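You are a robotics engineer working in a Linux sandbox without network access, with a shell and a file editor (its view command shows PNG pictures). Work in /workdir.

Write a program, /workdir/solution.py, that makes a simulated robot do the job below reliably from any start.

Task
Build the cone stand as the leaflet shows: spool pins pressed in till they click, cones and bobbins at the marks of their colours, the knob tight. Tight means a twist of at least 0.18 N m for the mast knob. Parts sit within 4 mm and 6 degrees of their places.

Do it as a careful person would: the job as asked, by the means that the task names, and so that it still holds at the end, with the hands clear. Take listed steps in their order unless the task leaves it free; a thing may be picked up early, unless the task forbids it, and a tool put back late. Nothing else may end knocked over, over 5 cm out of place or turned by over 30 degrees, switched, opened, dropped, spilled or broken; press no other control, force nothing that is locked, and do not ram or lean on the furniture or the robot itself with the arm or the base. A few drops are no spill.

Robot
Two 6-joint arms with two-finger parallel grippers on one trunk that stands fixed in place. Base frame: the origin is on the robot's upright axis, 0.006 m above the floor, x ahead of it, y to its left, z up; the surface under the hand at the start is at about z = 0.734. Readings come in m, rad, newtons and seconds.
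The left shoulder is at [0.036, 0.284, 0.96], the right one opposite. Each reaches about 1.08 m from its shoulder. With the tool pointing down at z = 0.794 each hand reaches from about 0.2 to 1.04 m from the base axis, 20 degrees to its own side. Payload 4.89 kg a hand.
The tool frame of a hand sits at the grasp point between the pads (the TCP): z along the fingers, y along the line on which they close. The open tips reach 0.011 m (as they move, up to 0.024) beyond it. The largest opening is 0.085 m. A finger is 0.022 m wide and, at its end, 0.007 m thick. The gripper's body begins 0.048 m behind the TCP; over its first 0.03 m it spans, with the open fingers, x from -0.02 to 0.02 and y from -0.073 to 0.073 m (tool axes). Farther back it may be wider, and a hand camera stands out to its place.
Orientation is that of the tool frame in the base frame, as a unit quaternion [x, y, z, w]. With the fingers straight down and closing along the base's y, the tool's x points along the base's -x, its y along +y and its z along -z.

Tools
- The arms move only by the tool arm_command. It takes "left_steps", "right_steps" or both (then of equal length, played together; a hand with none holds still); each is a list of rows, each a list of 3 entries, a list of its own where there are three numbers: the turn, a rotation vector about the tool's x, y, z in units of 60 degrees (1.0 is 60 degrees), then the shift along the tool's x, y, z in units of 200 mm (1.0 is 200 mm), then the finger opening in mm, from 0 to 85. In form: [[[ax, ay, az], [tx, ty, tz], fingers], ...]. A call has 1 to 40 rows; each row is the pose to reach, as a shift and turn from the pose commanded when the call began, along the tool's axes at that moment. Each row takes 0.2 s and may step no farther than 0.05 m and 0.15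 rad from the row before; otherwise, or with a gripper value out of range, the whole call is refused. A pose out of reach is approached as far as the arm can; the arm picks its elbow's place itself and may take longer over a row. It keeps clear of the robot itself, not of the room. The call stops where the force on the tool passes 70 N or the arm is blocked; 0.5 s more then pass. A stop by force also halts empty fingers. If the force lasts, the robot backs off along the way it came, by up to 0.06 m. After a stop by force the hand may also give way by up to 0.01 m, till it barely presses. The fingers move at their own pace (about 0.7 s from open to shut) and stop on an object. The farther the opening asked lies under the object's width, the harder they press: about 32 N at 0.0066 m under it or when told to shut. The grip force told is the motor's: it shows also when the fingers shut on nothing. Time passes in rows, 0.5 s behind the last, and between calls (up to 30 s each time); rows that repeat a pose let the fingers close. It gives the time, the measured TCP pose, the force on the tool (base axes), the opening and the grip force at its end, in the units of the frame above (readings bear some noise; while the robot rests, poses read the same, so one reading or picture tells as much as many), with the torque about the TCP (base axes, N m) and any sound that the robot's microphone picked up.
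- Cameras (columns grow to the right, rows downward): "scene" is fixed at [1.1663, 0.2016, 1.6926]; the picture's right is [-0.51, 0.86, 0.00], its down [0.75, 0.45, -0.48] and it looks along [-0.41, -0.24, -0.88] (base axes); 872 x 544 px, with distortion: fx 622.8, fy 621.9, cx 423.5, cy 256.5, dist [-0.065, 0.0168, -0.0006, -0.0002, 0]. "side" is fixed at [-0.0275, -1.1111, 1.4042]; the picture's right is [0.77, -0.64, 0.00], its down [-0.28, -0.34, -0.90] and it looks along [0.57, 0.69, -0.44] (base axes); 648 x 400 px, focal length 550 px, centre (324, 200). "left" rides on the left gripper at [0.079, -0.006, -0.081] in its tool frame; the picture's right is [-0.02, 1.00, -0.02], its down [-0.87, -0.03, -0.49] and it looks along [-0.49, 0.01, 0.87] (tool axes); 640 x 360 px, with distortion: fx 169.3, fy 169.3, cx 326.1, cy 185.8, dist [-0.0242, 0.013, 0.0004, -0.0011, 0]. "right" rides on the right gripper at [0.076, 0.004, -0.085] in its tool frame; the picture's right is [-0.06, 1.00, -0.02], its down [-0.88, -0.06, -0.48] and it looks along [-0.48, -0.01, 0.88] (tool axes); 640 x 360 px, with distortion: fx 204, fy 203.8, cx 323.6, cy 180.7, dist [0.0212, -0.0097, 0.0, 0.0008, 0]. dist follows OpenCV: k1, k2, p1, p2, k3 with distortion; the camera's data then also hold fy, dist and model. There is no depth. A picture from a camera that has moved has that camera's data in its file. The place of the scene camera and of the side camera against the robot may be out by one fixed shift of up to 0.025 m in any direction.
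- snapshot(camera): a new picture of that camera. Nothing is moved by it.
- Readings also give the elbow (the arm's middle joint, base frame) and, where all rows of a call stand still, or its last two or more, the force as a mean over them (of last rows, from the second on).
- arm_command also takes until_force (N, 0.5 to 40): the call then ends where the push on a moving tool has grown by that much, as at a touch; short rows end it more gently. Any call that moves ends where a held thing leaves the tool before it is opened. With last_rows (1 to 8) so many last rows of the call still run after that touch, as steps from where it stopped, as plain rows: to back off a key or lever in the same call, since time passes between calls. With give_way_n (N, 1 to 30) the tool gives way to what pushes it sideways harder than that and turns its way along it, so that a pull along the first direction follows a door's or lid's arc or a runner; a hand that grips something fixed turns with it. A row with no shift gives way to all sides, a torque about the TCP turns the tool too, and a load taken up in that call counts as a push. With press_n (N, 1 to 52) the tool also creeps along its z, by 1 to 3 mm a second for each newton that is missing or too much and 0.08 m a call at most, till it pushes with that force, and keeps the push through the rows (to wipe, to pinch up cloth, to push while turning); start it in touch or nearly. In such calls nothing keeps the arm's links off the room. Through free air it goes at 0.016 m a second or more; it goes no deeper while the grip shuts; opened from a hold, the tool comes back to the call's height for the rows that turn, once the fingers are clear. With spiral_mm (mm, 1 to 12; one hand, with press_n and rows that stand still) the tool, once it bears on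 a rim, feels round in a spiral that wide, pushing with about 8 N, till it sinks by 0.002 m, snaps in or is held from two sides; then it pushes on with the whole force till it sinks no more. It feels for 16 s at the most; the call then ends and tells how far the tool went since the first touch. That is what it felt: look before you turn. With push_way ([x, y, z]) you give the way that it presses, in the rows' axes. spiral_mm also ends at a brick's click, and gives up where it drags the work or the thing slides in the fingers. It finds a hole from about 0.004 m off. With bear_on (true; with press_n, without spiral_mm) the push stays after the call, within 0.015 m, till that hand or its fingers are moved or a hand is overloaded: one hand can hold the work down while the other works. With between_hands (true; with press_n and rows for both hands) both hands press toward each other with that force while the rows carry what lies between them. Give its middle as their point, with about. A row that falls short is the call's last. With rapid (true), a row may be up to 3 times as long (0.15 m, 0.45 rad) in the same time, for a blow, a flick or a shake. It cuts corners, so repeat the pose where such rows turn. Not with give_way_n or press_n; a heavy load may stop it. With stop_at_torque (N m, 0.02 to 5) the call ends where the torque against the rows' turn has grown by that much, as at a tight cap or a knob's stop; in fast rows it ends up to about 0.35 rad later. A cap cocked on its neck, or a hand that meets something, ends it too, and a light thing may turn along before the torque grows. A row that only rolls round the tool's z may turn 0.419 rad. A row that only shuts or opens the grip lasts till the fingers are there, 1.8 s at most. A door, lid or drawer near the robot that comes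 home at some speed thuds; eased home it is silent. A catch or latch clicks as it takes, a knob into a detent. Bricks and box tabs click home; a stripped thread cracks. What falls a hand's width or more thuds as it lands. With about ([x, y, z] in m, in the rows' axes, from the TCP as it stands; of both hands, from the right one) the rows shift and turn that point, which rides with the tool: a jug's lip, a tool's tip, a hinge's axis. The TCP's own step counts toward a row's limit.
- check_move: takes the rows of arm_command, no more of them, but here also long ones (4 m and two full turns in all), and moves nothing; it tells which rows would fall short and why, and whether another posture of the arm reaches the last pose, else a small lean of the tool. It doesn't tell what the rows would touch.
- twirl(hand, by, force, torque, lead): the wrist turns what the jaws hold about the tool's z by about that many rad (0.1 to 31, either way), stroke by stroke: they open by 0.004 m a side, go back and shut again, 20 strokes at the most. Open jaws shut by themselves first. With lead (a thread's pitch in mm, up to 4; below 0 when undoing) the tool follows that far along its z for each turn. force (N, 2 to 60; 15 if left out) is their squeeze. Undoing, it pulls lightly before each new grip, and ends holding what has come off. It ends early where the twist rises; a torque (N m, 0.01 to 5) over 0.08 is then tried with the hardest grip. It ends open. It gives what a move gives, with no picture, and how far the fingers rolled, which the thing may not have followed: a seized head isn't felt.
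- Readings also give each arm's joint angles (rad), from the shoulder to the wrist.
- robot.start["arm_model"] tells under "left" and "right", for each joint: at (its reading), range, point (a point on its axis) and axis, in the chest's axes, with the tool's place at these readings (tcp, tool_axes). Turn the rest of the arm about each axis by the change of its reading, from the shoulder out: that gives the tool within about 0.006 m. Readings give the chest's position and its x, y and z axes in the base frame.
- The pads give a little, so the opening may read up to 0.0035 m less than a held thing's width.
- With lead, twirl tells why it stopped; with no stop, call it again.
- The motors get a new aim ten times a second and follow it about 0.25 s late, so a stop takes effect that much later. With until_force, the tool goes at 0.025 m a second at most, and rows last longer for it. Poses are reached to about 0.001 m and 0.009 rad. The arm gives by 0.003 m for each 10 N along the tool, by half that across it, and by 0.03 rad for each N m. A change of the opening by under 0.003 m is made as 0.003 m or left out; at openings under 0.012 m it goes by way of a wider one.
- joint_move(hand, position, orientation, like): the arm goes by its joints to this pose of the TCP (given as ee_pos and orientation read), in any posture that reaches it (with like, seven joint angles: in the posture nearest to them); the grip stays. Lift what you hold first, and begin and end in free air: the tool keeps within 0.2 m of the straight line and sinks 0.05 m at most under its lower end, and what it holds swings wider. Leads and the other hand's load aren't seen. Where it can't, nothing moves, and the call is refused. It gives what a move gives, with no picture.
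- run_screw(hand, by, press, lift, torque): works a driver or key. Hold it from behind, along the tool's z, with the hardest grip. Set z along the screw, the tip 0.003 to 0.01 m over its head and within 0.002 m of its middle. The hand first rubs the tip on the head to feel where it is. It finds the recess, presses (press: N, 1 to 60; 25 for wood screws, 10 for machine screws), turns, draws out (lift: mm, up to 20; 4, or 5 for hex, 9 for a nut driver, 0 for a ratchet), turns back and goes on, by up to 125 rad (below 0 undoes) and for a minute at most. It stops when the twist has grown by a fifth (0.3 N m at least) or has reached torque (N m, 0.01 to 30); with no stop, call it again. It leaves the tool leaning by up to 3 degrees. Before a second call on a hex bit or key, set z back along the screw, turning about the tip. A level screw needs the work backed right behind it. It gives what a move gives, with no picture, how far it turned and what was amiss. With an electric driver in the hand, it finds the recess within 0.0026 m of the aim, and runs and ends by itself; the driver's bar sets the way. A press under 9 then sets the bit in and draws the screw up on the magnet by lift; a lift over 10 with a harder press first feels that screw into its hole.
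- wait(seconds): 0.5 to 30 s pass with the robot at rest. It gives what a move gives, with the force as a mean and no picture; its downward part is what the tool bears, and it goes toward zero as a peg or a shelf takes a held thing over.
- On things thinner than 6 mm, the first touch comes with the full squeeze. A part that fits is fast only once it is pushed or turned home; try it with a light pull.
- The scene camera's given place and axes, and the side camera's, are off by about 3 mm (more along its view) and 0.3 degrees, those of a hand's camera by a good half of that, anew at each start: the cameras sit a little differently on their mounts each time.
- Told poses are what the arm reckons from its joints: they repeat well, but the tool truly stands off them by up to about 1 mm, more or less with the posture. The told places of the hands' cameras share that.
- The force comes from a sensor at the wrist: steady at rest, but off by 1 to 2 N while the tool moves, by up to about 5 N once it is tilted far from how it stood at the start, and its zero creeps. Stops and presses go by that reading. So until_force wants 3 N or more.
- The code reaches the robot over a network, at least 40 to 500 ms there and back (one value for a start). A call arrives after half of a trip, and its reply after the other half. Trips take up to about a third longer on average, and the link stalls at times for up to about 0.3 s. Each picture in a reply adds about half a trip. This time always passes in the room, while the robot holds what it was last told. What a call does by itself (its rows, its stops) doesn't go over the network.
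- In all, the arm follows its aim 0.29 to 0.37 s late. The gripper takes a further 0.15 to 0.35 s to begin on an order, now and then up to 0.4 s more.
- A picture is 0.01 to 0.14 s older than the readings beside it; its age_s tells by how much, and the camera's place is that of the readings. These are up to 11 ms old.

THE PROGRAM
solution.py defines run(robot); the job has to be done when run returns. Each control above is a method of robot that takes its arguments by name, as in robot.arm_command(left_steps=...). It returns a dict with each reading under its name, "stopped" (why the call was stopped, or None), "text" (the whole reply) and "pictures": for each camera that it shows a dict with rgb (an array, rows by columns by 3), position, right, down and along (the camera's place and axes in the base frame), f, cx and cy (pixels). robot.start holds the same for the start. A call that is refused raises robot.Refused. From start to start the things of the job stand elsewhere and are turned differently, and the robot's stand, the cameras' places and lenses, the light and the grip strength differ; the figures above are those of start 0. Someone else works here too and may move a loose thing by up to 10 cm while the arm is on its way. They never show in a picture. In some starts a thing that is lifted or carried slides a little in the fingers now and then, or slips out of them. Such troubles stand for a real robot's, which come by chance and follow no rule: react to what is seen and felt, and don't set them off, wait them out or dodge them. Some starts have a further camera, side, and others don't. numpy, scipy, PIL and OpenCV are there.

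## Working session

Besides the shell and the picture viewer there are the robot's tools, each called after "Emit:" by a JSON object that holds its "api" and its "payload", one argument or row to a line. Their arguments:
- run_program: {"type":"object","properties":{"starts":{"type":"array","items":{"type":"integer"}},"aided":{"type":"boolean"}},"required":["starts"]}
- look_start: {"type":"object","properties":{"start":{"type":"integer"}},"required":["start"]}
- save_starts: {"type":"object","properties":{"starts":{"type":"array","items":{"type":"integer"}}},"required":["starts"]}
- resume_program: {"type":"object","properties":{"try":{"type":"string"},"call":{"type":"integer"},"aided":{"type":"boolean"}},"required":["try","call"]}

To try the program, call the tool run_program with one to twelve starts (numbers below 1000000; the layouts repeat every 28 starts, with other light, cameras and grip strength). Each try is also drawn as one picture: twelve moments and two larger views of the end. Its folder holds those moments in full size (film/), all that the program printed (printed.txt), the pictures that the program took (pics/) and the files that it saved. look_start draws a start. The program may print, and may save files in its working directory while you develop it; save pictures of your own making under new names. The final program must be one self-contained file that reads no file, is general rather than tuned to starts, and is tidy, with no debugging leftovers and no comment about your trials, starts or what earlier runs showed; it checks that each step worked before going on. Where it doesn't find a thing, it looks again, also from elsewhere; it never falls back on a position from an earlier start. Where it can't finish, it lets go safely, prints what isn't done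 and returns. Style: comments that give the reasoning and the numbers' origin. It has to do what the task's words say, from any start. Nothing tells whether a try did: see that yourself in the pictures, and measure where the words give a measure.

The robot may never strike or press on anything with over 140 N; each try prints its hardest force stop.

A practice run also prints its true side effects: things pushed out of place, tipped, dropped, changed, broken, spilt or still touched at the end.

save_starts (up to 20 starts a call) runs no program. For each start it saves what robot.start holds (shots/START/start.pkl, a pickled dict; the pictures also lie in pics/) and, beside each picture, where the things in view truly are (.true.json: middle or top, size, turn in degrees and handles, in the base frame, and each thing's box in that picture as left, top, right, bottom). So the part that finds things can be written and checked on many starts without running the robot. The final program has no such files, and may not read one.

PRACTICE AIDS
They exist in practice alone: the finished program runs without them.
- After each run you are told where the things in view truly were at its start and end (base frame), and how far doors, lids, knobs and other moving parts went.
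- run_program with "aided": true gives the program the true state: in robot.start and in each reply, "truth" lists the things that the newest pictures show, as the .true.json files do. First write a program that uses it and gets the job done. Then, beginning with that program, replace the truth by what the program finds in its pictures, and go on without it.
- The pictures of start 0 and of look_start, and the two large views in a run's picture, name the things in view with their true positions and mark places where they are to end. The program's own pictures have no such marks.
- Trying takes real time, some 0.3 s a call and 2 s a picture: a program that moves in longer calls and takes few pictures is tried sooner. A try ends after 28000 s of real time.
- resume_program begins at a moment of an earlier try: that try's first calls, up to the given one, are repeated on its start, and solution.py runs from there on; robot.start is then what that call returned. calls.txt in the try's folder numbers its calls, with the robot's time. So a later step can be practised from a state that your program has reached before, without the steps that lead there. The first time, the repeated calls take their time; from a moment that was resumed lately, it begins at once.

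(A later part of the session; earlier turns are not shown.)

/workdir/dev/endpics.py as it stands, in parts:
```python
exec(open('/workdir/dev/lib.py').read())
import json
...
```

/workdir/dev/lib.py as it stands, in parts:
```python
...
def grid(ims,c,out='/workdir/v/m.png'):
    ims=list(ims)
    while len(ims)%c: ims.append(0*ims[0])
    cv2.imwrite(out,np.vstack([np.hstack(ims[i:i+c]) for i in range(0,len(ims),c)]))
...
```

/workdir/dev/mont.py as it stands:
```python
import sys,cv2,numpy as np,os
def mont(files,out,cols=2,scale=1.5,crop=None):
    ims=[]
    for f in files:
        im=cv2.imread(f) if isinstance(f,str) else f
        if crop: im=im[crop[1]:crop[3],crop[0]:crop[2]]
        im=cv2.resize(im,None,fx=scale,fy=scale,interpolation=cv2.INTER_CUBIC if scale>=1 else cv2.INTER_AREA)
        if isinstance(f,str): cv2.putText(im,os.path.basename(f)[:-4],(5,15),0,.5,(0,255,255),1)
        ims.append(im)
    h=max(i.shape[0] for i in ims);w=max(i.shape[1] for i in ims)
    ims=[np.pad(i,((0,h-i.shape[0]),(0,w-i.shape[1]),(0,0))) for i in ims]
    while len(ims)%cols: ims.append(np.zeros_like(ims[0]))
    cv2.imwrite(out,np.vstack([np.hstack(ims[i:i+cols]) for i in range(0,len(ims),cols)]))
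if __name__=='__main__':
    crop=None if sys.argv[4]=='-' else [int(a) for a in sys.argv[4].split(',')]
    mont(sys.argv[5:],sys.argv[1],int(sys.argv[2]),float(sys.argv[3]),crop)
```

```bash
cd /workdir && export OMP_NUM_THREADS=1; ls runs/024_start201; cat > /tmp/k.py <<'E'
exec(open('/workdir/dev/lib.py').read())
import json
ims=[]
for d in ['024_start201','024_start206','025_start215','025_start219']:
    fs=sorted(glob.glob(f'/workdir/runs/{d}/pics/*.png'),key=lambda f:int(os.path.basename(f).split('_')[0]))[-12:]
    sc=[]
    for f in fs:
        im=cv2.imread(f);h=cv2.cvtColor(im,cv2.COLOR_BGR2HSV)
        if '219' in d: m=((h[...,0]>150)&(h[...,0]<172)&(h[...,1]>60)&(h[...,1]<150)&(h[...,2]>90))
        else: m=((h[...,0]>7)&(h[...,0]<16)&(h[...,1]>175)&(h[...,2]>90))
        n,l,st,c=cv2.connectedComponentsWithStats(cv2.erode(m.astype(np.uint8),np.ones((3,3))))
        if n<2: continue
        k=1+np.argmax(st[1:,4]);sc.append((st[k,4],f,c[k]))
    sc.sort(key=lambda s:-s[0])
    for a,f,c in sc[:4]:
        im=cv2.imread(f)
        im=cv2.warpAffine(im,np.array([[-2.2,0,200+2.2*c[0]],[0,-2.2,120+2.2*c[1]]]),(400,240),flags=cv2.INTER_CUBIC)
        im=(255*(im/255)**.7).astype(np.uint8);cv2.putText(im,d[-3:]+' '+os.path.basename(f),(4,232),0,.5,(0,0,255),1);ims.append(im)
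grid(ims,4)
E
python /tmp/k.py; for d in 024_start201 024_start206 025_start215 025_start219; do tail -3 runs/$d/printed.txt; done
```

```text
calls.txt
film
film.png
pics
printed.txt
solution.py
The cone stand is built.
The cone stand is built.
The cone stand is built.
The cone stand is built.
```

View /workdir/v/m.png

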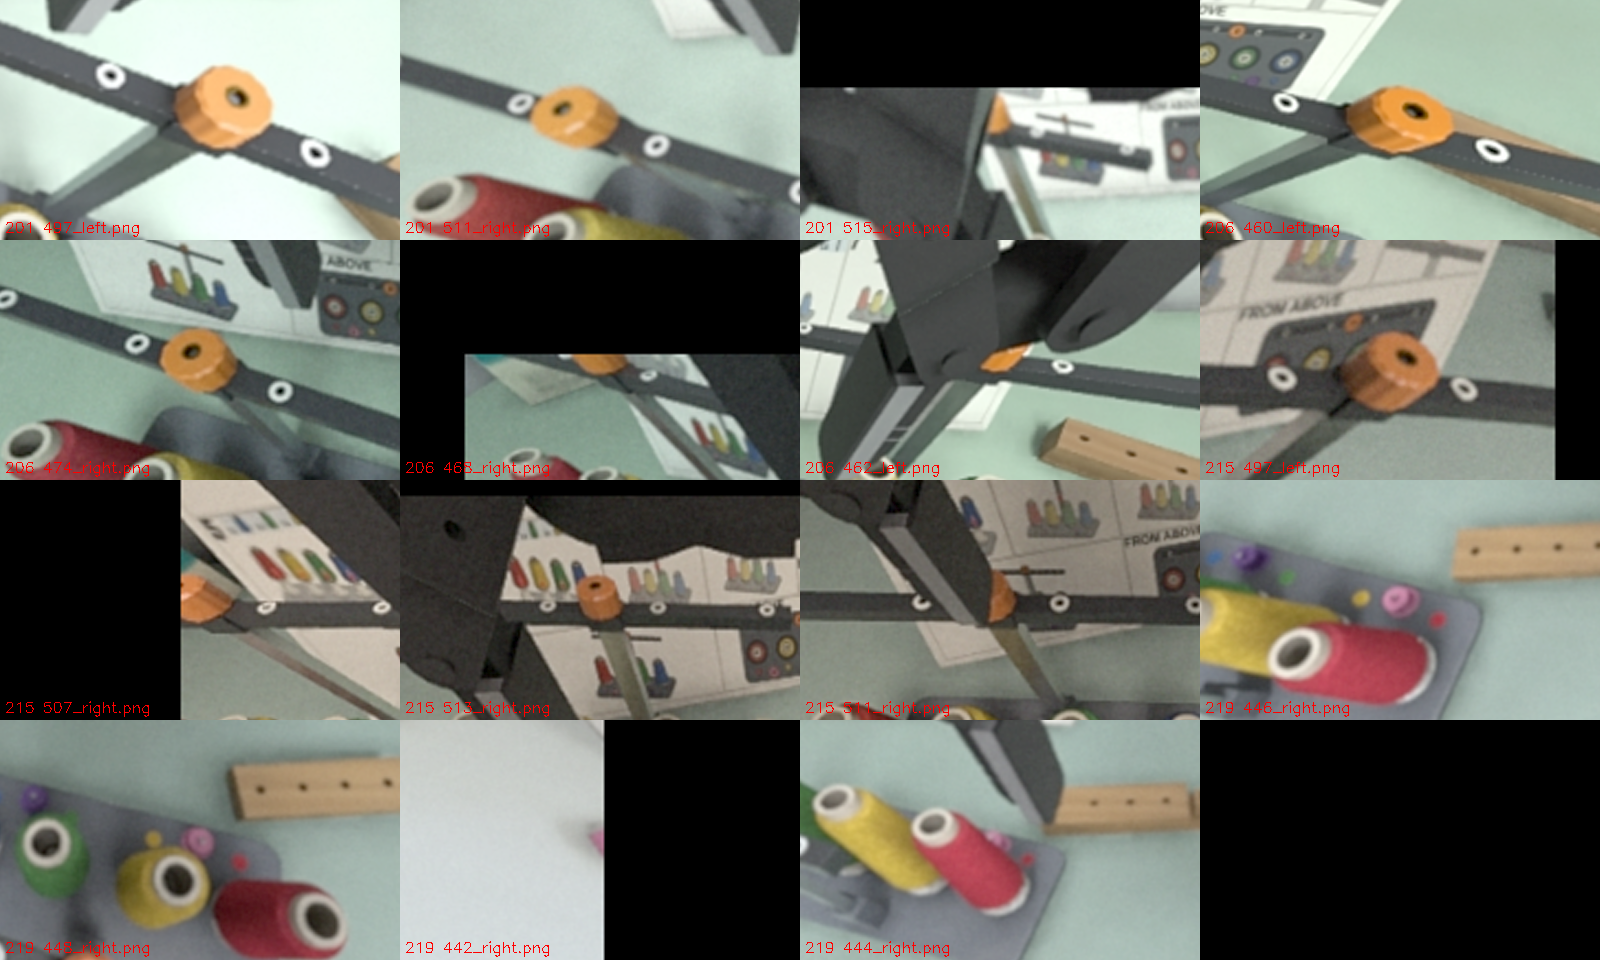

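```bash
cd /workdir; grep -nEi "open\(|pickle|imwrite|\.save\(|truth|aided|start [0-9]|trial|earlier run|debug|TODO|np\.load" solution.py; grep -n "print(" solution.py; sed -n 1,60p solution.py
```

```text
482:    def agreement(self, trials=None):
483:        """For each trial set of values and each point: 1 on an edge of the right direction, 0 on none."""
485:        if trials is not None:
486:            pixels = pixels + np.tensordot(trials - self.values, self.by_value, (1, 2))
529:            trials = best[dice.integers(len(best), size=250)] + dice.normal(size=(250, len(spread))) * spread * roam * width
530:            trials = np.vstack([best, trials])
531:            merit = np.hstack([trace.agreement(trials) for trace in traces]).mean(1)
532:            best = trials[np.argsort(0.004 * ((trials / spread) ** 2).sum(1) - merit)[:6]]
2234:                print("Setback:", reason)
2282:            print("Stopped:", repr(trouble))
2283:    print("Not done: " + ", ".join(builder.undone()) if builder.undone() else "The cone stand is built.")
"""Builds the cone stand in the leaflet's order.

Bobbins, spool pins, cone holders, cones, mast, guide bar, knob.

Every thing has a small model of convex solids and edges. The models are matched
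to the hand cameras' pictures to find the things, to see how a part sits in the
fingers and to check its seat, and they make the height map in which grips and
paths are planned. Lengths are in mm, angles in rad and forces in N; frames are
4 x 4 matrices.
"""
import contextlib
import copy
import itertools
from collections import namedtuple
from functools import cached_property, lru_cache

import cv2
import numpy as np
from numpy.linalg import inv, norm
from scipy import fft, ndimage
from scipy.optimize import linear_sum_assignment
from scipy.spatial import ConvexHull
from scipy.spatial.transform import Rotation

UP = np.array([0.0, 0.0, 1.0])
DEG = np.pi / 180


class Setback(Exception):
    """A step did not work out; after a new look it may be tried again."""


class Jam(Setback):
    """The held part does not go into its seat."""


class Bump(Setback):
    """The arm has met something on a way that was taken to be clear."""


# ---------------------------------------------------------------- frames

def frame(at=(0, 0, 0), turn=(0, 0, 0)):
    """The frame at a point, turned by a rotation vector."""
    result = np.eye(4)
    result[:3, :3] = cv2.Rodrigues(np.array(turn, float))[0]
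    result[:3, 3] = at
    return result


def zoom(scale):
    return np.diag([scale, scale, scale, 1.0])


def apply(pose, points):
    return np.asarray(points, float) @ pose[:3, :3].T + pose[:3, 3]


def unit(vectors):
    return vectors / (norm(vectors, axis=-1, keepdims=True) + 1e-12)
```

Emit:
{"api": "run_program", "payload": {
  "starts": [220,221,222,223,224,225,226,227,228]
}}

```text
start 220: the program ran to its end; ended at 2464 s after 981 calls; force stops 0; side effects: none; picture: runs/026_start220/film.png
truly, at the start (base frame, m): cone stand foot middle [0.847, -0.074, 0.761], turned -75.0 degrees; cone holder middle [0.791, -0.369, 0.757], turned 42.0 degrees; thread cone middle [0.786, 0.115, 0.788], turned 178.0 degrees; cone holder middle [0.647, -0.334, 0.757], turned 97.0 degrees; thread cone middle [0.681, 0.238, 0.788], turned -112.0 degrees; cone holder middle [0.614, -0.051, 0.757], turned -146.0 degrees; thread cone middle [0.669, 0.125, 0.788], turned -63.0 degrees; cone holder middle [0.769, -0.279, 0.757], turned 18.0 degrees; thread cone middle [0.907, 0.255, 0.788], turned 56.0 degrees; wound bobbin middle [0.681, -0.169, 0.746], turned -176.0 degrees; wound bobbin middle [0.61, 0.133, 0.746], turned 83.0 degrees; guide mast middle [0.966, -0.493, 0.837], turned 93.0 degrees; thread guide bar middle [0.901, 0.339, 0.758], turned -17.0 degrees; spool pin middle [0.957, -0.331, 0.781], turned -167.0 degrees; spool pin middle [0.959, -0.37, 0.781], turned -114.0 degrees; spool pin middle [0.961, -0.409, 0.781], turned -67.0 degrees
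truly, at the end (base frame, m): cone stand foot middle [0.847, -0.074, 0.761], turned -75.0 degrees; cone holder middle [0.816, 0.036, 0.786], turned 10.0 degrees; thread cone middle [0.816, 0.036, 0.821], turned 143.0 degrees; cone holder middle [0.836, -0.038, 0.786], turned 157.0 degrees; thread cone middle [0.836, -0.038, 0.821], turned -77.0 degrees; cone holder middle [0.874, -0.184, 0.786], turned 146.0 degrees; thread cone middle [0.869, -0.095, 0.868], turned -167.0 degrees; cone holder middle [0.859, -0.108, 0.828], turned -21.0 degrees; thread cone middle [0.874, -0.184, 0.821], turned 100.0 degrees; wound bobbin middle [0.777, -0.014, 0.759], turned -176.0 degrees; wound bobbin middle [0.815, -0.16, 0.759], turned -82.0 degrees; guide mast middle [0.898, -0.061, 0.846], turned 104.0 degrees; thread guide bar middle [0.898, -0.06, 0.92], turned -78.0 degrees; spool pin middle [0.816, 0.036, 0.79], turned -141.0 degrees; spool pin middle [0.874, -0.185, 0.79], turned 93.0 degrees; spool pin middle [0.835, -0.037, 0.79], turned -55.0 degrees
Setback: the holder slipped out of the fingers
Setback: the holder is not where it was
Setback: the holder is not where it was
Setback: the knob is not where it was
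Setback: the knob is not where it was
Setback: the green cone has left its seat
Setback: the green cone has moved
Setback: the green cone has left its seat
Setback: the green cone has moved
Setback: the green cone has moved
Setback: no hand can get at the next cone or its place
Setback: the green cone has left its seat
Setback: the green cone has left its seat
The cone stand is built.

start 221: the program ran to its end; ended at 1224 s after 472 calls; force stops 0; side effects: none; picture: runs/026_start221/film.png
truly, at the start (base frame, m): cone stand foot middle [0.826, -0.018, 0.769], turned 163.0 degrees; cone holder middle [0.961, -0.398, 0.764], turned 58.0 degrees; thread cone middle [0.765, 0.14, 0.797], turned -153.0 degrees; cone holder middle [0.634, -0.177, 0.764], turned -108.0 degrees; thread cone middle [0.61, 0.256, 0.797], turned 19.0 degrees; cone holder middle [0.863, -0.241, 0.764], turned 79.0 degrees; thread cone middle [0.846, 0.244, 0.797], turned -86.0 degrees; cone holder middle [0.656, -0.287, 0.764], turned 66.0 degrees; thread cone middle [0.686, 0.149, 0.797], turned 65.0 degrees; wound bobbin middle [0.61, -0.027, 0.752], turned -43.0 degrees; wound bobbin middle [0.629, 0.096, 0.752], turned -21.0 degrees; guide mast middle [0.825, -0.501, 0.847], turned 96.0 degrees; thread guide bar middle [0.737, 0.425, 0.752], turned -158.0 degrees; spool pin middle [0.806, -0.333, 0.789], turned -72.0 degrees; spool pin middle [0.811, -0.373, 0.789], turned 129.0 degrees; spool pin middle [0.815, -0.413, 0.789], turned -151.0 degrees
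truly, at the end (base frame, m): cone stand foot middle [0.826, -0.018, 0.769], turned 163.0 degrees; cone holder middle [0.713, 0.019, 0.794], turned -169.0 degrees; thread cone middle [0.939, -0.051, 0.831], turned -169.0 degrees; cone holder middle [0.789, -0.005, 0.794], turned -95.0 degrees; thread cone middle [0.864, -0.028, 0.831], turned 17.0 degrees; cone holder middle [0.864, -0.027, 0.794], turned 92.0 degrees; thread cone middle [0.788, -0.004, 0.831], turned -103.0 degrees; cone holder middle [0.94, -0.051, 0.794], turned 81.0 degrees; thread cone middle [0.714, 0.019, 0.831], turned 49.0 degrees; wound bobbin middle [0.918, 0.011, 0.767], turned -30.0 degrees; wound bobbin middle [0.768, 0.058, 0.767], turned 8.0 degrees; guide mast middle [0.81, -0.07, 0.857], turned 162.0 degrees; thread guide bar middle [0.811, -0.07, 0.934], turned 160.0 degrees; spool pin middle [0.941, -0.051, 0.799], turned 69.0 degrees; spool pin middle [0.865, -0.027, 0.799], turned -138.0 degrees; spool pin middle [0.789, -0.004, 0.799], turned -39.0 degrees
Setback: the blue cone is not where it was
The cone stand is built.

start 222: the program ran to its end; ended at 1559 s after 656 calls; force stops 0; side effects: none; picture: runs/026_start222/film.png
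truly, at the start (base frame, m): cone stand foot middle [0.832, 0.035, 0.758], turned -80.0 degrees; cone holder middle [0.764, -0.289, 0.753], turned 104.0 degrees; thread cone middle [0.696, 0.192, 0.786], turned 27.0 degrees; cone holder middle [0.691, 0.023, 0.753], turned -125.0 degrees; thread cone middle [1.003, 0.253, 0.786], turned 147.0 degrees; cone holder middle [0.857, -0.184, 0.753], turned 20.0 degrees; thread cone middle [0.892, 0.242, 0.786], turned 1.0 degrees; cone holder middle [1.058, -0.342, 0.753], turned 62.0 degrees; thread cone middle [0.728, 0.288, 0.786], turned -106.0 degrees; wound bobbin middle [0.639, 0.141, 0.741], turned 32.0 degrees; wound bobbin middle [0.809, 0.286, 0.741], turned -100.0 degrees; guide mast middle [0.916, -0.399, 0.837], turned 91.0 degrees; thread guide bar middle [0.823, 0.534, 0.741], turned 26.0 degrees; spool pin middle [0.944, -0.218, 0.779], turned -157.0 degrees; spool pin middle [0.941, -0.259, 0.779], turned 36.0 degrees; spool pin middle [0.939, -0.3, 0.779], turned 119.0 degrees
truly, at the end (base frame, m): cone stand foot middle [0.832, 0.035, 0.758], turned -80.0 degrees; cone holder middle [0.836, -0.006, 0.784], turned 161.0 degrees; thread cone middle [0.809, 0.152, 0.821], turned -8.0 degrees; cone holder middle [0.85, -0.084, 0.784], turned -171.0 degrees; thread cone middle [0.822, 0.073, 0.821], turned 112.0 degrees; cone holder middle [0.809, 0.152, 0.784], turned -104.0 degrees; thread cone middle [0.835, -0.006, 0.821], turned -19.0 degrees; cone holder middle [0.823, 0.073, 0.784], turned 151.0 degrees; thread cone middle [0.85, -0.084, 0.821], turned 8.0 degrees; wound bobbin middle [0.763, 0.103, 0.756], turned 27.0 degrees; wound bobbin middle [0.791, -0.054, 0.756], turned -150.0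 degrees; guide mast middle [0.886, 0.044, 0.846], turned 99.0 degrees; thread guide bar middle [0.886, 0.044, 0.924], turned 100.0 degrees; spool pin middle [0.823, 0.073, 0.788], turned -144.0 degrees; spool pin middle [0.809, 0.152, 0.788], turned 19.0 degrees; spool pin middle [0.836, -0.005, 0.788], turned 147.0 degrees
Setback: the holder is not where it was
Setback: the holder is not where it was
Setback: the knob is not where it was
Setback: the knob is not where it was
Setback: the red cone slipped out of the fingers
The cone stand is built.

start 223: the program ran to its end; ended at 1185 s after 480 calls; force stops 0; side effects: none; picture: runs/026_start223/film.png
truly, at the start (base frame, m): cone stand foot middle [0.853, -0.003, 0.768], turned -77.0 degrees; cone holder middle [0.737, -0.257, 0.763], turned -117.0 degrees; thread cone middle [0.782, 0.287, 0.797], turned 178.0 degrees; cone holder middle [0.742, -0.504, 0.763], turned 99.0 degrees; thread cone middle [0.742, 0.197, 0.797], turned -100.0 degrees; cone holder middle [0.981, -0.391, 0.763], turned -99.0 degrees; thread cone middle [0.598, 0.19, 0.797], turned -99.0 degrees; cone holder middle [0.628, -0.085, 0.763], turned 138.0 degrees; thread cone middle [0.907, 0.234, 0.797], turned -94.0 degrees; wound bobbin middle [0.586, -0.002, 0.751], turned -73.0 degrees; wound bobbin middle [0.706, 0.03, 0.751], turned -19.0 degrees; guide mast middle [0.875, -0.387, 0.851], turned 86.0 degrees; thread guide bar middle [0.743, 0.42, 0.757], turned 152.0 degrees; spool pin middle [0.889, -0.209, 0.789], turned -24.0 degrees; spool pin middle [0.886, -0.252, 0.789], turned 172.0 degrees; spool pin middle [0.882, -0.295, 0.789], turned -61.0 degrees
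truly, at the end (base frame, m): cone stand foot middle [0.853, -0.003, 0.768], turned -77.0 degrees; cone holder middle [0.86, -0.044, 0.795], turned 167.0 degrees; thread cone middle [0.822, 0.119, 0.834], turned 132.0 degrees; cone holder middle [0.879, -0.126, 0.795], turned 83.0 degrees; thread cone middle [0.841, 0.038, 0.834], turned -131.0 degrees; cone holder middle [0.822, 0.119, 0.795], turned -55.0 degrees; thread cone middle [0.859, -0.044, 0.834], turned -130.0 degrees; cone holder middle [0.841, 0.037, 0.795], turned 138.0 degrees; thread cone middle [0.879, -0.126, 0.834], turned -50.0 degrees; wound bobbin middle [0.777, 0.064, 0.765], turned -58.0 degrees; wound bobbin middle [0.816, -0.097, 0.765], turned -35.0 degrees; guide mast middle [0.909, 0.011, 0.86], turned 102.0 degrees; thread guide bar middle [0.909, 0.011, 0.942], turned -79.0 degrees; spool pin middle [0.86, -0.044, 0.799], turned -171.0 degrees; spool pin middle [0.822, 0.118, 0.799], turned -81.0 degrees; spool pin middle [0.88, -0.125, 0.799], turned 46.0 degrees
The cone stand is built.

start 224: the program ran to its end; ended at 1113 s after 441 calls; force stops 0; side effects: none; picture: runs/026_start224/film.png
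truly, at the start (base frame, m): cone stand foot middle [0.803, -0.164, 0.756], turned -95.0 degrees; cone holder middle [0.779, -0.457, 0.751], turned -19.0 degrees; thread cone middle [0.668, 0.127, 0.783], turned -106.0 degrees; cone holder middle [0.637, -0.622, 0.751], turned 174.0 degrees; thread cone middle [0.927, 0.086, 0.783], turned -22.0 degrees; cone holder middle [0.674, -0.481, 0.751], turned -158.0 degrees; thread cone middle [0.77, 0.043, 0.783], turned 77.0 degrees; cone holder middle [0.588, -0.565, 0.751], turned 91.0 degrees; thread cone middle [0.799, 0.113, 0.783], turned 127.0 degrees; wound bobbin middle [0.638, 0.015, 0.74], turned 163.0 degrees; wound bobbin middle [0.603, -0.369, 0.74], turned 0.0 degrees; guide mast middle [0.855, -0.598, 0.832], turned 98.0 degrees; thread guide bar middle [0.763, 0.262, 0.753], turned 14.0 degrees; spool pin middle [0.86, -0.443, 0.776], turned 105.0 degrees; spool pin middle [0.863, -0.482, 0.776], turned 72.0 degrees; spool pin middle [0.866, -0.521, 0.776], turned 53.0 degrees
truly, at the end (base frame, m): cone stand foot middle [0.803, -0.164, 0.756], turned -95.0 degrees; cone holder middle [0.81, -0.05, 0.781], turned 52.0 degrees; thread cone middle [0.81, -0.05, 0.816], turned -125.0 degrees; cone holder middle [0.792, -0.278, 0.781], turned -114.0 degrees; thread cone middle [0.804, -0.124, 0.816], turned -87.0 degrees; cone holder middle [0.798, -0.202, 0.781], turned -102.0 degrees; thread cone middle [0.798, -0.202, 0.816], turned 73.0 degrees; cone holder middle [0.804, -0.125, 0.781], turned 163.0 degrees; thread cone middle [0.792, -0.278, 0.816], turned 153.0 degrees; wound bobbin middle [0.757, -0.084, 0.754], turned 144.0 degrees; wound bobbin middle [0.745, -0.236, 0.754], turned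 26.0 degrees; guide mast middle [0.856, -0.168, 0.84], turned 84.0 degrees; thread guide bar middle [0.856, -0.168, 0.915], turned 83.0 degrees; spool pin middle [0.81, -0.05, 0.784], turned 21.0 degrees; spool pin middle [0.792, -0.277, 0.784], turned 154.0 degrees; spool pin middle [0.798, -0.202, 0.784], turned 149.0 degrees
Setback: the holder is not where it was
The cone stand is built.

start 225: the program ran to its end; ended at 1206 s after 491 calls; force stops 0; side effects: none; picture: runs/026_start225/film.png
truly, at the start (base frame, m): cone stand foot middle [0.874, -0.081, 0.758], turned -55.0 degrees; cone holder middle [0.697, -0.258, 0.754], turned -95.0 degrees; thread cone middle [0.943, 0.201, 0.785], turned -90.0 degrees; cone holder middle [0.702, -0.467, 0.754], turned -53.0 degrees; thread cone middle [0.674, 0.129, 0.785], turned -98.0 degrees; cone holder middle [0.659, -0.352, 0.754], turned 13.0 degrees; thread cone middle [0.834, 0.135, 0.785], turned -102.0 degrees; cone holder middle [0.778, -0.337, 0.754], turned -115.0 degrees; thread cone middle [0.838, 0.242, 0.785], turned 95.0 degrees; wound bobbin middle [0.662, -0.032, 0.743], turned 162.0 degrees; wound bobbin middle [0.727, -0.145, 0.743], turned -164.0 degrees; guide mast middle [1.005, -0.484, 0.833], turned 113.0 degrees; thread guide bar middle [0.765, 0.392, 0.743], turned -164.0 degrees; spool pin middle [0.942, -0.335, 0.778], turned -167.0 degrees; spool pin middle [0.957, -0.371, 0.778], turned -52.0 degrees; spool pin middle [0.972, -0.407, 0.778], turned -166.0 degrees
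truly, at the end (base frame, m): cone stand foot middle [0.874, -0.081, 0.758], turned -55.0 degrees; cone holder middle [0.893, -0.114, 0.783], turned -105.0 degrees; thread cone middle [0.807, 0.009, 0.818], turned -99.0 degrees; cone holder middle [0.937, -0.174, 0.783], turned -49.0 degrees; thread cone middle [0.85, -0.052, 0.818], turned -153.0 degrees; cone holder middle [0.807, 0.009, 0.783], turned 3.0 degrees; thread cone middle [0.893, -0.113, 0.818], turned -142.0 degrees; cone holder middle [0.85, -0.052, 0.783], turned -124.0 degrees; thread cone middle [0.936, -0.173, 0.818], turned 131.0 degrees; wound bobbin middle [0.788, -0.05, 0.756], turned 167.0 degrees; wound bobbin middle [0.874, -0.173, 0.756], turned -174.0 degrees; guide mast middle [0.916, -0.051, 0.842], turned 124.0 degrees; thread guide bar middle [0.916, -0.051, 0.915], turned 123.0 degrees; spool pin middle [0.894, -0.114, 0.787], turned -95.0 degrees; spool pin middle [0.937, -0.175, 0.786], turned 19.0 degrees; spool pin middle [0.851, -0.052, 0.786], turned -153.0 degrees
Setback: the purple bobbin is not where it was
Setback: the yellow cone slipped out of the fingers
The cone stand is built.

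start 226: the program ran to its end; ended at 1267 s after 474 calls; force stops 0; side effects: none; picture: runs/026_start226/film.png
truly, at the start (base frame, m): cone stand foot middle [0.829, 0.042, 0.756], turned -82.0 degrees; cone holder middle [0.774, -0.251, 0.752], turned 58.0 degrees; thread cone middle [0.67, 0.319, 0.782], turned -122.0 degrees; cone holder middle [0.807, -0.35, 0.752], turned -54.0 degrees; thread cone middle [0.92, 0.331, 0.782], turned -60.0 degrees; cone holder middle [0.973, 0.031, 0.752], turned 111.0 degrees; thread cone middle [0.865, 0.242, 0.782], turned 86.0 degrees; cone holder middle [0.677, -0.251, 0.752], turned -43.0 degrees; thread cone middle [0.759, 0.258, 0.782], turned 107.0 degrees; wound bobbin middle [0.702, 0.046, 0.741], turned 44.0 degrees; wound bobbin middle [0.658, 0.148, 0.741], turned 95.0 degrees; guide mast middle [0.917, -0.303, 0.828], turned 100.0 degrees; thread guide bar middle [0.762, 0.513, 0.743], turned -101.0 degrees; spool pin middle [0.89, -0.15, 0.775], turned -65.0 degrees; spool pin middle [0.897, -0.187, 0.775], turned 111.0 degrees; spool pin middle [0.903, -0.223, 0.775], turned -166.0 degrees
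truly, at the end (base frame, m): cone stand foot middle [0.829, 0.042, 0.756], turned -82.0 degrees; cone holder middle [0.841, -0.066, 0.78], turned 113.0 degrees; thread cone middle [0.812, 0.15, 0.813], turned -174.0 degrees; cone holder middle [0.822, 0.078, 0.78], turned 14.0 degrees; thread cone middle [0.822, 0.078, 0.813], turned -112.0 degrees; cone holder middle [0.812, 0.15, 0.78], turned 0.0 degrees; thread cone middle [0.832, 0.006, 0.813], turned 64.0 degrees; cone holder middle [0.831, 0.006, 0.78], turned 26.0 degrees; thread cone middle [0.84, -0.065, 0.813], turned -139.0 degrees; wound bobbin middle [0.77, 0.107, 0.754], turned 37.0 degrees; wound bobbin middle [0.789, -0.036, 0.754], turned 87.0 degrees; guide mast middle [0.878, 0.049, 0.836], turned 97.0 degrees; thread guide bar middle [0.878, 0.049, 0.907], turned -85.0 degrees; spool pin middle [0.822, 0.078, 0.783], turned 98.0 degrees; spool pin middle [0.841, -0.066, 0.783], turned -42.0 degrees; spool pin middle [0.812, 0.149, 0.783], turned -63.0 degrees
Setback: the bar slipped out of the fingers
Setback: the cradle is not where it was
Setback: the cradle is not where it was
Setback: the cradle is not where it was
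The cone stand is built.

start 227: the program ran to its end; ended at 624 s after 252 calls; force stops 0; side effects: none; picture: runs/026_start227/film.png
truly, at the start (base frame, m): cone stand foot middle [0.867, 0.028, 0.771], turned -91.0 degrees; cone holder middle [0.74, 0.035, 0.766], turned 28.0 degrees; thread cone middle [0.642, 0.23, 0.799], turned -173.0 degrees; cone holder middle [1.077, -0.271, 0.766], turned 173.0 degrees; thread cone middle [0.847, 0.305, 0.799], turned -8.0 degrees; cone holder middle [0.716, -0.313, 0.766], turned 107.0 degrees; thread cone middle [0.917, 0.234, 0.799], turned -88.0 degrees; cone holder middle [0.652, -0.22, 0.766], turned -128.0 degrees; thread cone middle [0.728, 0.176, 0.799], turned -167.0 degrees; wound bobbin middle [0.686, 0.12, 0.754], turned -155.0 degrees; wound bobbin middle [0.63, -0.025, 0.754], turned 176.0 degrees; guide mast middle [0.908, -0.336, 0.85], turned 129.0 degrees; thread guide bar middle [0.68, 0.452, 0.762], turned 40.0 degrees; spool pin middle [0.801, -0.204, 0.792], turned 65.0 degrees; spool pin middle [0.827, -0.236, 0.792], turned -31.0 degrees; spool pin middle [0.852, -0.268, 0.792], turned 103.0 degrees
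truly, at the end (base frame, m): cone stand foot middle [0.868, -0.014, 0.771], turned -104.0 degrees; cone holder middle [0.876, 0.025, 0.797], turned -15.0 degrees; thread cone middle [0.642, 0.23, 0.799], turned -173.0 degrees; cone holder middle [0.836, -0.128, 0.797], turned 175.0 degrees; thread cone middle [0.847, 0.305, 0.799], turned -8.0 degrees; cone holder middle [0.856, -0.052, 0.797], turned 138.0 degrees; thread cone middle [0.917, 0.234, 0.799], turned -88.0 degrees; cone holder middle [0.894, 0.101, 0.797], turned -156.0 degrees; thread cone middle [0.728, 0.176, 0.799], turned -167.0 degrees; wound bobbin middle [0.833, 0.076, 0.769], turned -105.0 degrees; wound bobbin middle [0.795, -0.077, 0.769], turned 147.0 degrees; guide mast middle [0.908, -0.336, 0.85], turned 129.0 degrees; thread guide bar middle [0.68, 0.452, 0.762], turned 40.0 degrees; spool pin middle [0.855, -0.052, 0.801], turned 117.0 degrees; spool pin middle [0.895, 0.101, 0.801], turned 65.0 degrees; spool pin middle [0.875, 0.024, 0.801], turned 154.0 degrees
Setback: the purple bobbin is not where it was
Setback: the purple bobbin is not where it was
Setback: there is no clear way for the left hand
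Setback: there is no clear way for the left hand
Setback: there is no clear way for the left hand
Setback: there is no clear way for the left hand
Setback: there is no clear way for the left hand
Setback: there is no clear way for the left hand
Setback: there is no clear way for the left hand
Setback: there is no clear way for the left hand
Setback: there is no clear way for the left hand
Setback: there is no clear way for the left hand
Setback: there is no clear way for the left hand
Setback: there is no clear way for the left hand
Setback: there is no clear way for the left hand
Setback: there is no clear way for the left hand
Setback: there is no clear way for the left hand
Setback: there is no clear way for the left hand
Setback: there is no clear way for the left hand
Setback: there is no clear way for the left hand
Setback: there is no clear way for the left hand
Setback: there is no clear way for the left hand
Stopped: Setback('there is no clear way for the left hand')
Setback: there is no clear way for the left hand
Setback: there is no clear way for the left hand
Setback: there is no clear way for the left hand
Stopped: Setback('there is no clear way for the left hand')
Not done: mast not placed, red cone not placed, yellow cone not placed, green cone not placed, blue cone not placed, bar not placed, knob not placed, no last check

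start 228: the program ran to its end; ended at 1240 s after 471 calls; force stops 0; side effects: none; picture: runs/026_start228/film.png
truly, at the start (base frame, m): cone stand foot middle [0.81, -0.093, 0.761], turned -81.0 degrees; cone holder middle [0.741, -0.351, 0.757], turned 20.0 degrees; thread cone middle [0.728, 0.173, 0.789], turned -157.0 degrees; cone holder middle [0.759, -0.47, 0.757], turned 39.0 degrees; thread cone middle [0.965, 0.073, 0.789], turned -164.0 degrees; cone holder middle [0.635, -0.121, 0.757], turned -51.0 degrees; thread cone middle [0.86, 0.131, 0.789], turned -46.0 degrees; cone holder middle [0.624, -0.322, 0.757], turned -21.0 degrees; thread cone middle [0.694, 0.102, 0.789], turned -112.0 degrees; wound bobbin middle [0.673, 0.011, 0.745], turned -7.0 degrees; wound bobbin middle [0.641, -0.22, 0.745], turned -95.0 degrees; guide mast middle [0.9, -0.5, 0.839], turned 104.0 degrees; thread guide bar middle [0.78, 0.278, 0.757], turned -166.0 degrees; spool pin middle [0.838, -0.351, 0.782], turned -96.0 degrees; spool pin middle [0.848, -0.39, 0.782], turned -137.0 degrees; spool pin middle [0.858, -0.429, 0.782], turned 142.0 degrees
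truly, at the end (base frame, m): cone stand foot middle [0.81, -0.093, 0.761], turned -81.0 degrees; cone holder middle [0.79, 0.022, 0.787], turned 75.0 degrees; thread cone middle [0.79, 0.022, 0.824], turned 167.0 degrees; cone holder middle [0.814, -0.133, 0.787], turned 109.0 degrees; thread cone middle [0.803, -0.055, 0.824], turned -165.0 degrees; cone holder middle [0.825, -0.209, 0.787], turned -102.0 degrees; thread cone middle [0.814, -0.132, 0.824], turned 8.0 degrees; cone holder middle [0.803, -0.055, 0.787], turned 52.0 degrees; thread cone middle [0.825, -0.209, 0.824], turned 167.0 degrees; wound bobbin middle [0.745, -0.025, 0.759], turned -13.0 degrees; wound bobbin middle [0.768, -0.179, 0.759], turned -85.0 degrees; guide mast middle [0.863, -0.085, 0.848], turned 97.0 degrees; thread guide bar middle [0.863, -0.085, 0.925], turned -84.0 degrees; spool pin middle [0.825, -0.21, 0.791], turned 167.0 degrees; spool pin middle [0.814, -0.132, 0.791], turned 126.0 degrees; spool pin middle [0.802, -0.055, 0.791], turned -119.0 degrees
Setback: the holder is not where it was
Setback: the yellow cone slipped out of the fingers
The cone stand is built.
```

```bash
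cd /workdir; ls dev dev/src; wc -l dev/src/*; cat dev/build.sh dev/wrap.py
```

```text
dev:
base.py
build.sh
calls.py
collect1.py
crops.py
drops.pkl
drops.py
dry.py
ed.py
endcheck.py
endpics.py
fallen.py
fallplan.py
feas.py
handm.py
kin.py
knob.py
leaf.py
lg
lib.py
m1.py
m2.py
meas.py
meas2.py
merits.py
mkresume.py
mkscenes.py
mksurvey.py
mont.py
pics.py
plantest.py
ranks.py
resume.pkl
scenes
seated.py
sec
slips.py
sm
src
src_v1
src_v2
src_v3
src_v4
src_v5
src_v6
src_v7
src_v8
src_v9
topview.py
vis.py
wrap.py
x_drop.py
x_mischief.py
x_resume.py
x_thumb.py

dev/src:
a_head.py
b_shapes.py
c_vision.py
d_body.py
e_scene.py
f_plan.py
g_job.py
    84 dev/src/a_head.py
   223 dev/src/b_shapes.py
   325 dev/src/c_vision.py
   275 dev/src/d_body.py
   411 dev/src/e_scene.py
   270 dev/src/f_plan.py
   695 dev/src/g_job.py
  2283 total
#!/bin/bash
# build.sh [final | extra files...]
cd /workdir
if [ "$1" = final ]; then cat dev/src/*.py > solution.py; else cat dev/src/*.py dev/wrap.py "$@" > solution.py; fi
python -c "import solution" && wc -l solution.py


# ======== development wrapper (not part of the final program)
import pickle, time, os, traceback, resource
np.set_printoptions(precision=2, suppress=True, linewidth=200)
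_LOG = None; _N = [0]; _REC = []; _T = [0.0]; _TRUTH = [[]]
def _log(*a):
    if _LOG: print('[%d %.0fs]' % (_N[0], _T[0]), *a, file=_LOG, flush=True)
class _Robot:
    def __init__(s, r): s.r = r; s.start = r.start; s.Refused = r.Refused
    def __getattr__(s, name):
        def call(**kw):
            _N[0] += 1; o = getattr(s.r, name)(**kw); _T[0] = o.get('time_s', _T[0]); _TRUTH[0] = o.get('truth') or _TRUTH[0]
            _REC.append((_N[0], name, kw, {**o, 'pictures': {c: {k: v for k, v in p.items() if k != 'rgb'} for c, p in o['pictures'].items()}}))
            opt = {k: v for k, v in kw.items() if 'steps' not in k}
            if name != 'snapshot' and (opt or o['stopped'] or o.get('heard')):
                sd = 'left' if 'left_steps' in kw else 'right'
                _log('  cmd', opt, (o['stopped'] or '-')[-110:][:45], o.get('heard') or '', 'z', o[sd + '_ee_pos'][2], 'F', o[sd + '_force'], 'Tz', o[sd + '_torque'][2], 'w', o[sd + '_gripper_width'])
            return o
        return call
_NAMES = dict(foot='foot', bar='bar', pin='pin', holder='holder', cone='thread cone', mast='mast', bobbin='bobbin', knob='knob')
def _terr(t, pose=None):
    m = apply(t.frame if pose is None else pose, t.shape.height / 2 * UP)
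    d = [(m - 1e3 * np.array(u['centre']), u['tilt']) for u in _TRUTH[0] if _NAMES.get(t.kind, '?') in u['name']]
    if not d: return ''
    e, tl = min(d, key=lambda e: norm(e[0])); return 'ERR %s tilt %s' % (e.round(1), tl)
def _hook(cls, name, after=None, before=None):
    f = getattr(cls, name)
    def g(*a, **k):
        c = before(*a, **k) if before else None
        r = f(*a, **k)
        if after: after(r, c, *a, **k)
        return r
    setattr(cls, name, staticmethod(g) if isinstance(vars(cls).get(name), staticmethod) else g)
_fit = fit; _FITS = []
def fit(*a, **k):
    m = _fit(*a, **k); _FITS.append(m); del _FITS[:-6]; return m
_SEEN = []
def _ms(m): return '%s s%.2f sh%.2f' % (m.values, m.score, m.share)
_hook(Scene, 'sight', lambda r, c, s, t, *a, **k: _SEEN.append((t, r, None if t.local is None else r.frame[:3, 3] - t.frame[:3, 3])))
def _clear(*a, **k): _SEEN.clear()
_hook(Scene, 'refresh', lambda r, c, s, v: _log('  refresh', *['%s %d/%d/%.1f' % (t.kind[:3], 100 * x.merit, 100 * x.share, norm(d)) for t, x, d in _SEEN if x.share > .2], 'foot', _terr(s.foot), *['MISSED %s' % t for t in s.things if t.lost and t.local is not None]), _clear)
_audit = Scene.audit
def _a(s, v):
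    _clear()
    try: _audit(s, v)
    finally: _log('AUDIT', *['%s %d/%.1f' % (t.kind[:3], 100 * x.merit, x.share) for t, x, d in _SEEN])
Scene.audit = _a
def _all(r, c, s, *a, **k): _log('things', *['%s %s;' % (t, 'LOST' if t.lost else _terr(t)[4:] or t.frame[:3, 3].round()) for t in s.things if c is None or t in c], 'cpu %.0f' % time.process_time())
_hook(Scene, 'find_lost', _all, lambda s, *a, **k: [t for t in s.things if t.lost])
def _cal(r, c, s, arms, v):
    _log('CAL table %.1f scale %.4f' % (s.table, s.scale), *[(a.camera_error[:3, 3], 1e3 * Rotation.from_matrix(a.camera_error[:3, :3]).as_rotvec(), a.pad_error[:3, 3]) for a in arms]); _all(r, None, s)
_hook(Scene, 'calibrate', _cal)
def _state(b):
    T = b.scene.things; ix = lambda t: T.index(t) if t in T else None
    return dict(scene={k: v for k, v in vars(b.scene).items() if k not in ('things', 'foot', 'seats', 'earlier_views')},
        b={k: v for k, v in vars(b).items() if k not in ('arms', 'scene', 'planner', 'move')}, ground=b.planner.ground,
        things=[{**vars(t), 'parent': ix(t.parent), 'shape': shapes_of(t.kind, b.scene.scale).index(t.shape)} for t in T],
        seats=[{**vars(s), 'base': ix(s.base), 'part': ix(s.part)} for s in b.scene.seats],
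        arms=[dict(pad_error=a.pad_error, camera_error=a.camera_error, opening=a.opening, reading={**a.reading, 'pictures': {}}) for a in b.arms])
def _restore(b, d):
    vars(b.scene).update(d['scene']); b.scene.failures = np.pad(b.scene.failures, ((0, 0), (0, 6 - b.scene.failures.shape[1]))); vars(b).update(d['b']); T = b.scene.things = [Thing.__new__(Thing) for _ in d['things']]; b.scene.foot = T[0]; g = lambda i: None if i is None else T[i]
    for t, e in zip(T, d['things']): vars(t).update({'alarms': 0, 'airborne': False, **e}, parent=g(e['parent']), shape=shapes_of(e['kind'], b.scene.scale)[e['shape']])
    b.scene.seats = [Seat.__new__(Seat) for _ in d['seats']]
    for s, e in zip(b.scene.seats, d['seats']): vars(s).update(e, base=g(e['base']), part=g(e['part']))
    for a, e in zip(b.arms, d['arms']): vars(a).update(e)
    b.planner = Planner.__new__(Planner); vars(b.planner).update(scene=b.scene, arms=b.arms, ground=d.get('ground'))
_STATES = {}
_B = [None]
_hook(Builder, '__init__', lambda r, c, b, *a: _B.__setitem__(0, b))
def _keep(*a, **k):
    if not any(arm.held for arm in _B[0].arms): _STATES[_N[0]] = copy.deepcopy(_state(_B[0]))
def _mv(m, *a):
    if m: _log('MOVE %s %s cost %.1f yaw %.0f lean %.0f grip %s -> %s %s cpu %.0f' % (m.arm.side, m.part, m.cost, m.pose[3] / DEG, m.pose[4] / DEG, m.grip.frame[:3, 3].round(), m.seat.base, m.seat.frame()[:3, 3].round(), time.process_time()))
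_hook(Planner, 'choose', _mv, _keep)
_hook(Planner, 'foot_move', _mv, _keep)
_hook(Builder, 'tighten', lambda r, *a: _log('TIGHT', r), _keep)
_hook(Builder, 'pick', lambda r, c, b, m: _log('  picked w %.1f of %.1f merit %.2f' % (m.arm.width, m.grip.width, _SEEN[-1][1].merit), _terr(m.part, _SEEN[-1][1].frame)))
_hook(Builder, 'check_grip', lambda r, c, b, a, v: _log('  grip', *map(_ms, _FITS[-2:]), _terr(a.held)))
_hook(Builder, 'thread_in', lambda r, c, a, s, aim: _log('  THREAD %s calls %d gap %.1f' % (s.kind, _N[0] - c, a.pose[2] - aim(0)[2])), lambda *a: _N[0])
_hook(Builder, 'sound_pin', lambda r, c, a, rim: _log('  SOUND', (a.held.local - c)[:3, 3]), lambda a, rim: a.held.local.copy())
_hook(Builder, 'press_pin', lambda r, c, b, s: _log('  THUMB ok'), lambda b, s: _log('  THUMB', _terr(s.part)))
_TW = []
_hook(Twister, 'gauge', lambda r, c, t: _log('GAUGE', t.arm.side, t.stroke[0], t.stroke[-1], t.idle(np.linspace(t.first, t.last, 6))))
_hook(Twister, 'twist', lambda r, c, t: _TW.append(('o' if t.arm.opening else '') + '%d' % round(100 * r)))
_hook(Twister, 'turn', lambda r, c, t: _TW.append('(%.1f)|' % (t.first - t.arm.pose[3])))
_hook(Twister, 'run_down', lambda r, c, t: (_log('TWISTS', *_TW), _TW.clear()))
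_hook(Builder, 'confirm', lambda r, c, b, s, v: _log('  confirm', s.part, *['m%.2f sh%.2f %s t%.1f' % (x.merit, x.share, d, tilt(x.frame) / DEG) for t, x, d in _SEEN], _terr(s.part)), _clear)
_init = Setback.__init__
Setback.__init__ = lambda s, *a: (_init(s, *a), _log('SETBACK', *a))[0]
_build0 = Builder.build
def _bt(b):
    try: _build0(b)
    except Setback: raise
    except Exception: _log(traceback.format_exc()); raise
Builder.build = _bt
_run = run
def run(robot):
    global _LOG
    _LOG = open('log.txt', 'w'); t0 = time.time(); _log(os.getcwd(), os.cpu_count(), os.path.exists('/workdir/dev'))
    try: _run(_Robot(robot))
    except Exception: print(traceback.format_exc()[-900:]); _log(traceback.format_exc())
    finally:
        _log('END cpu %.0f real %.0f rss %d' % (time.process_time(), time.time() - t0, resource.getrusage(0).ru_maxrss / 1e3))
        pickle.dump(dict(start=robot.start, rec=_REC, states=_STATES), open('rec.pkl', 'wb'))
```

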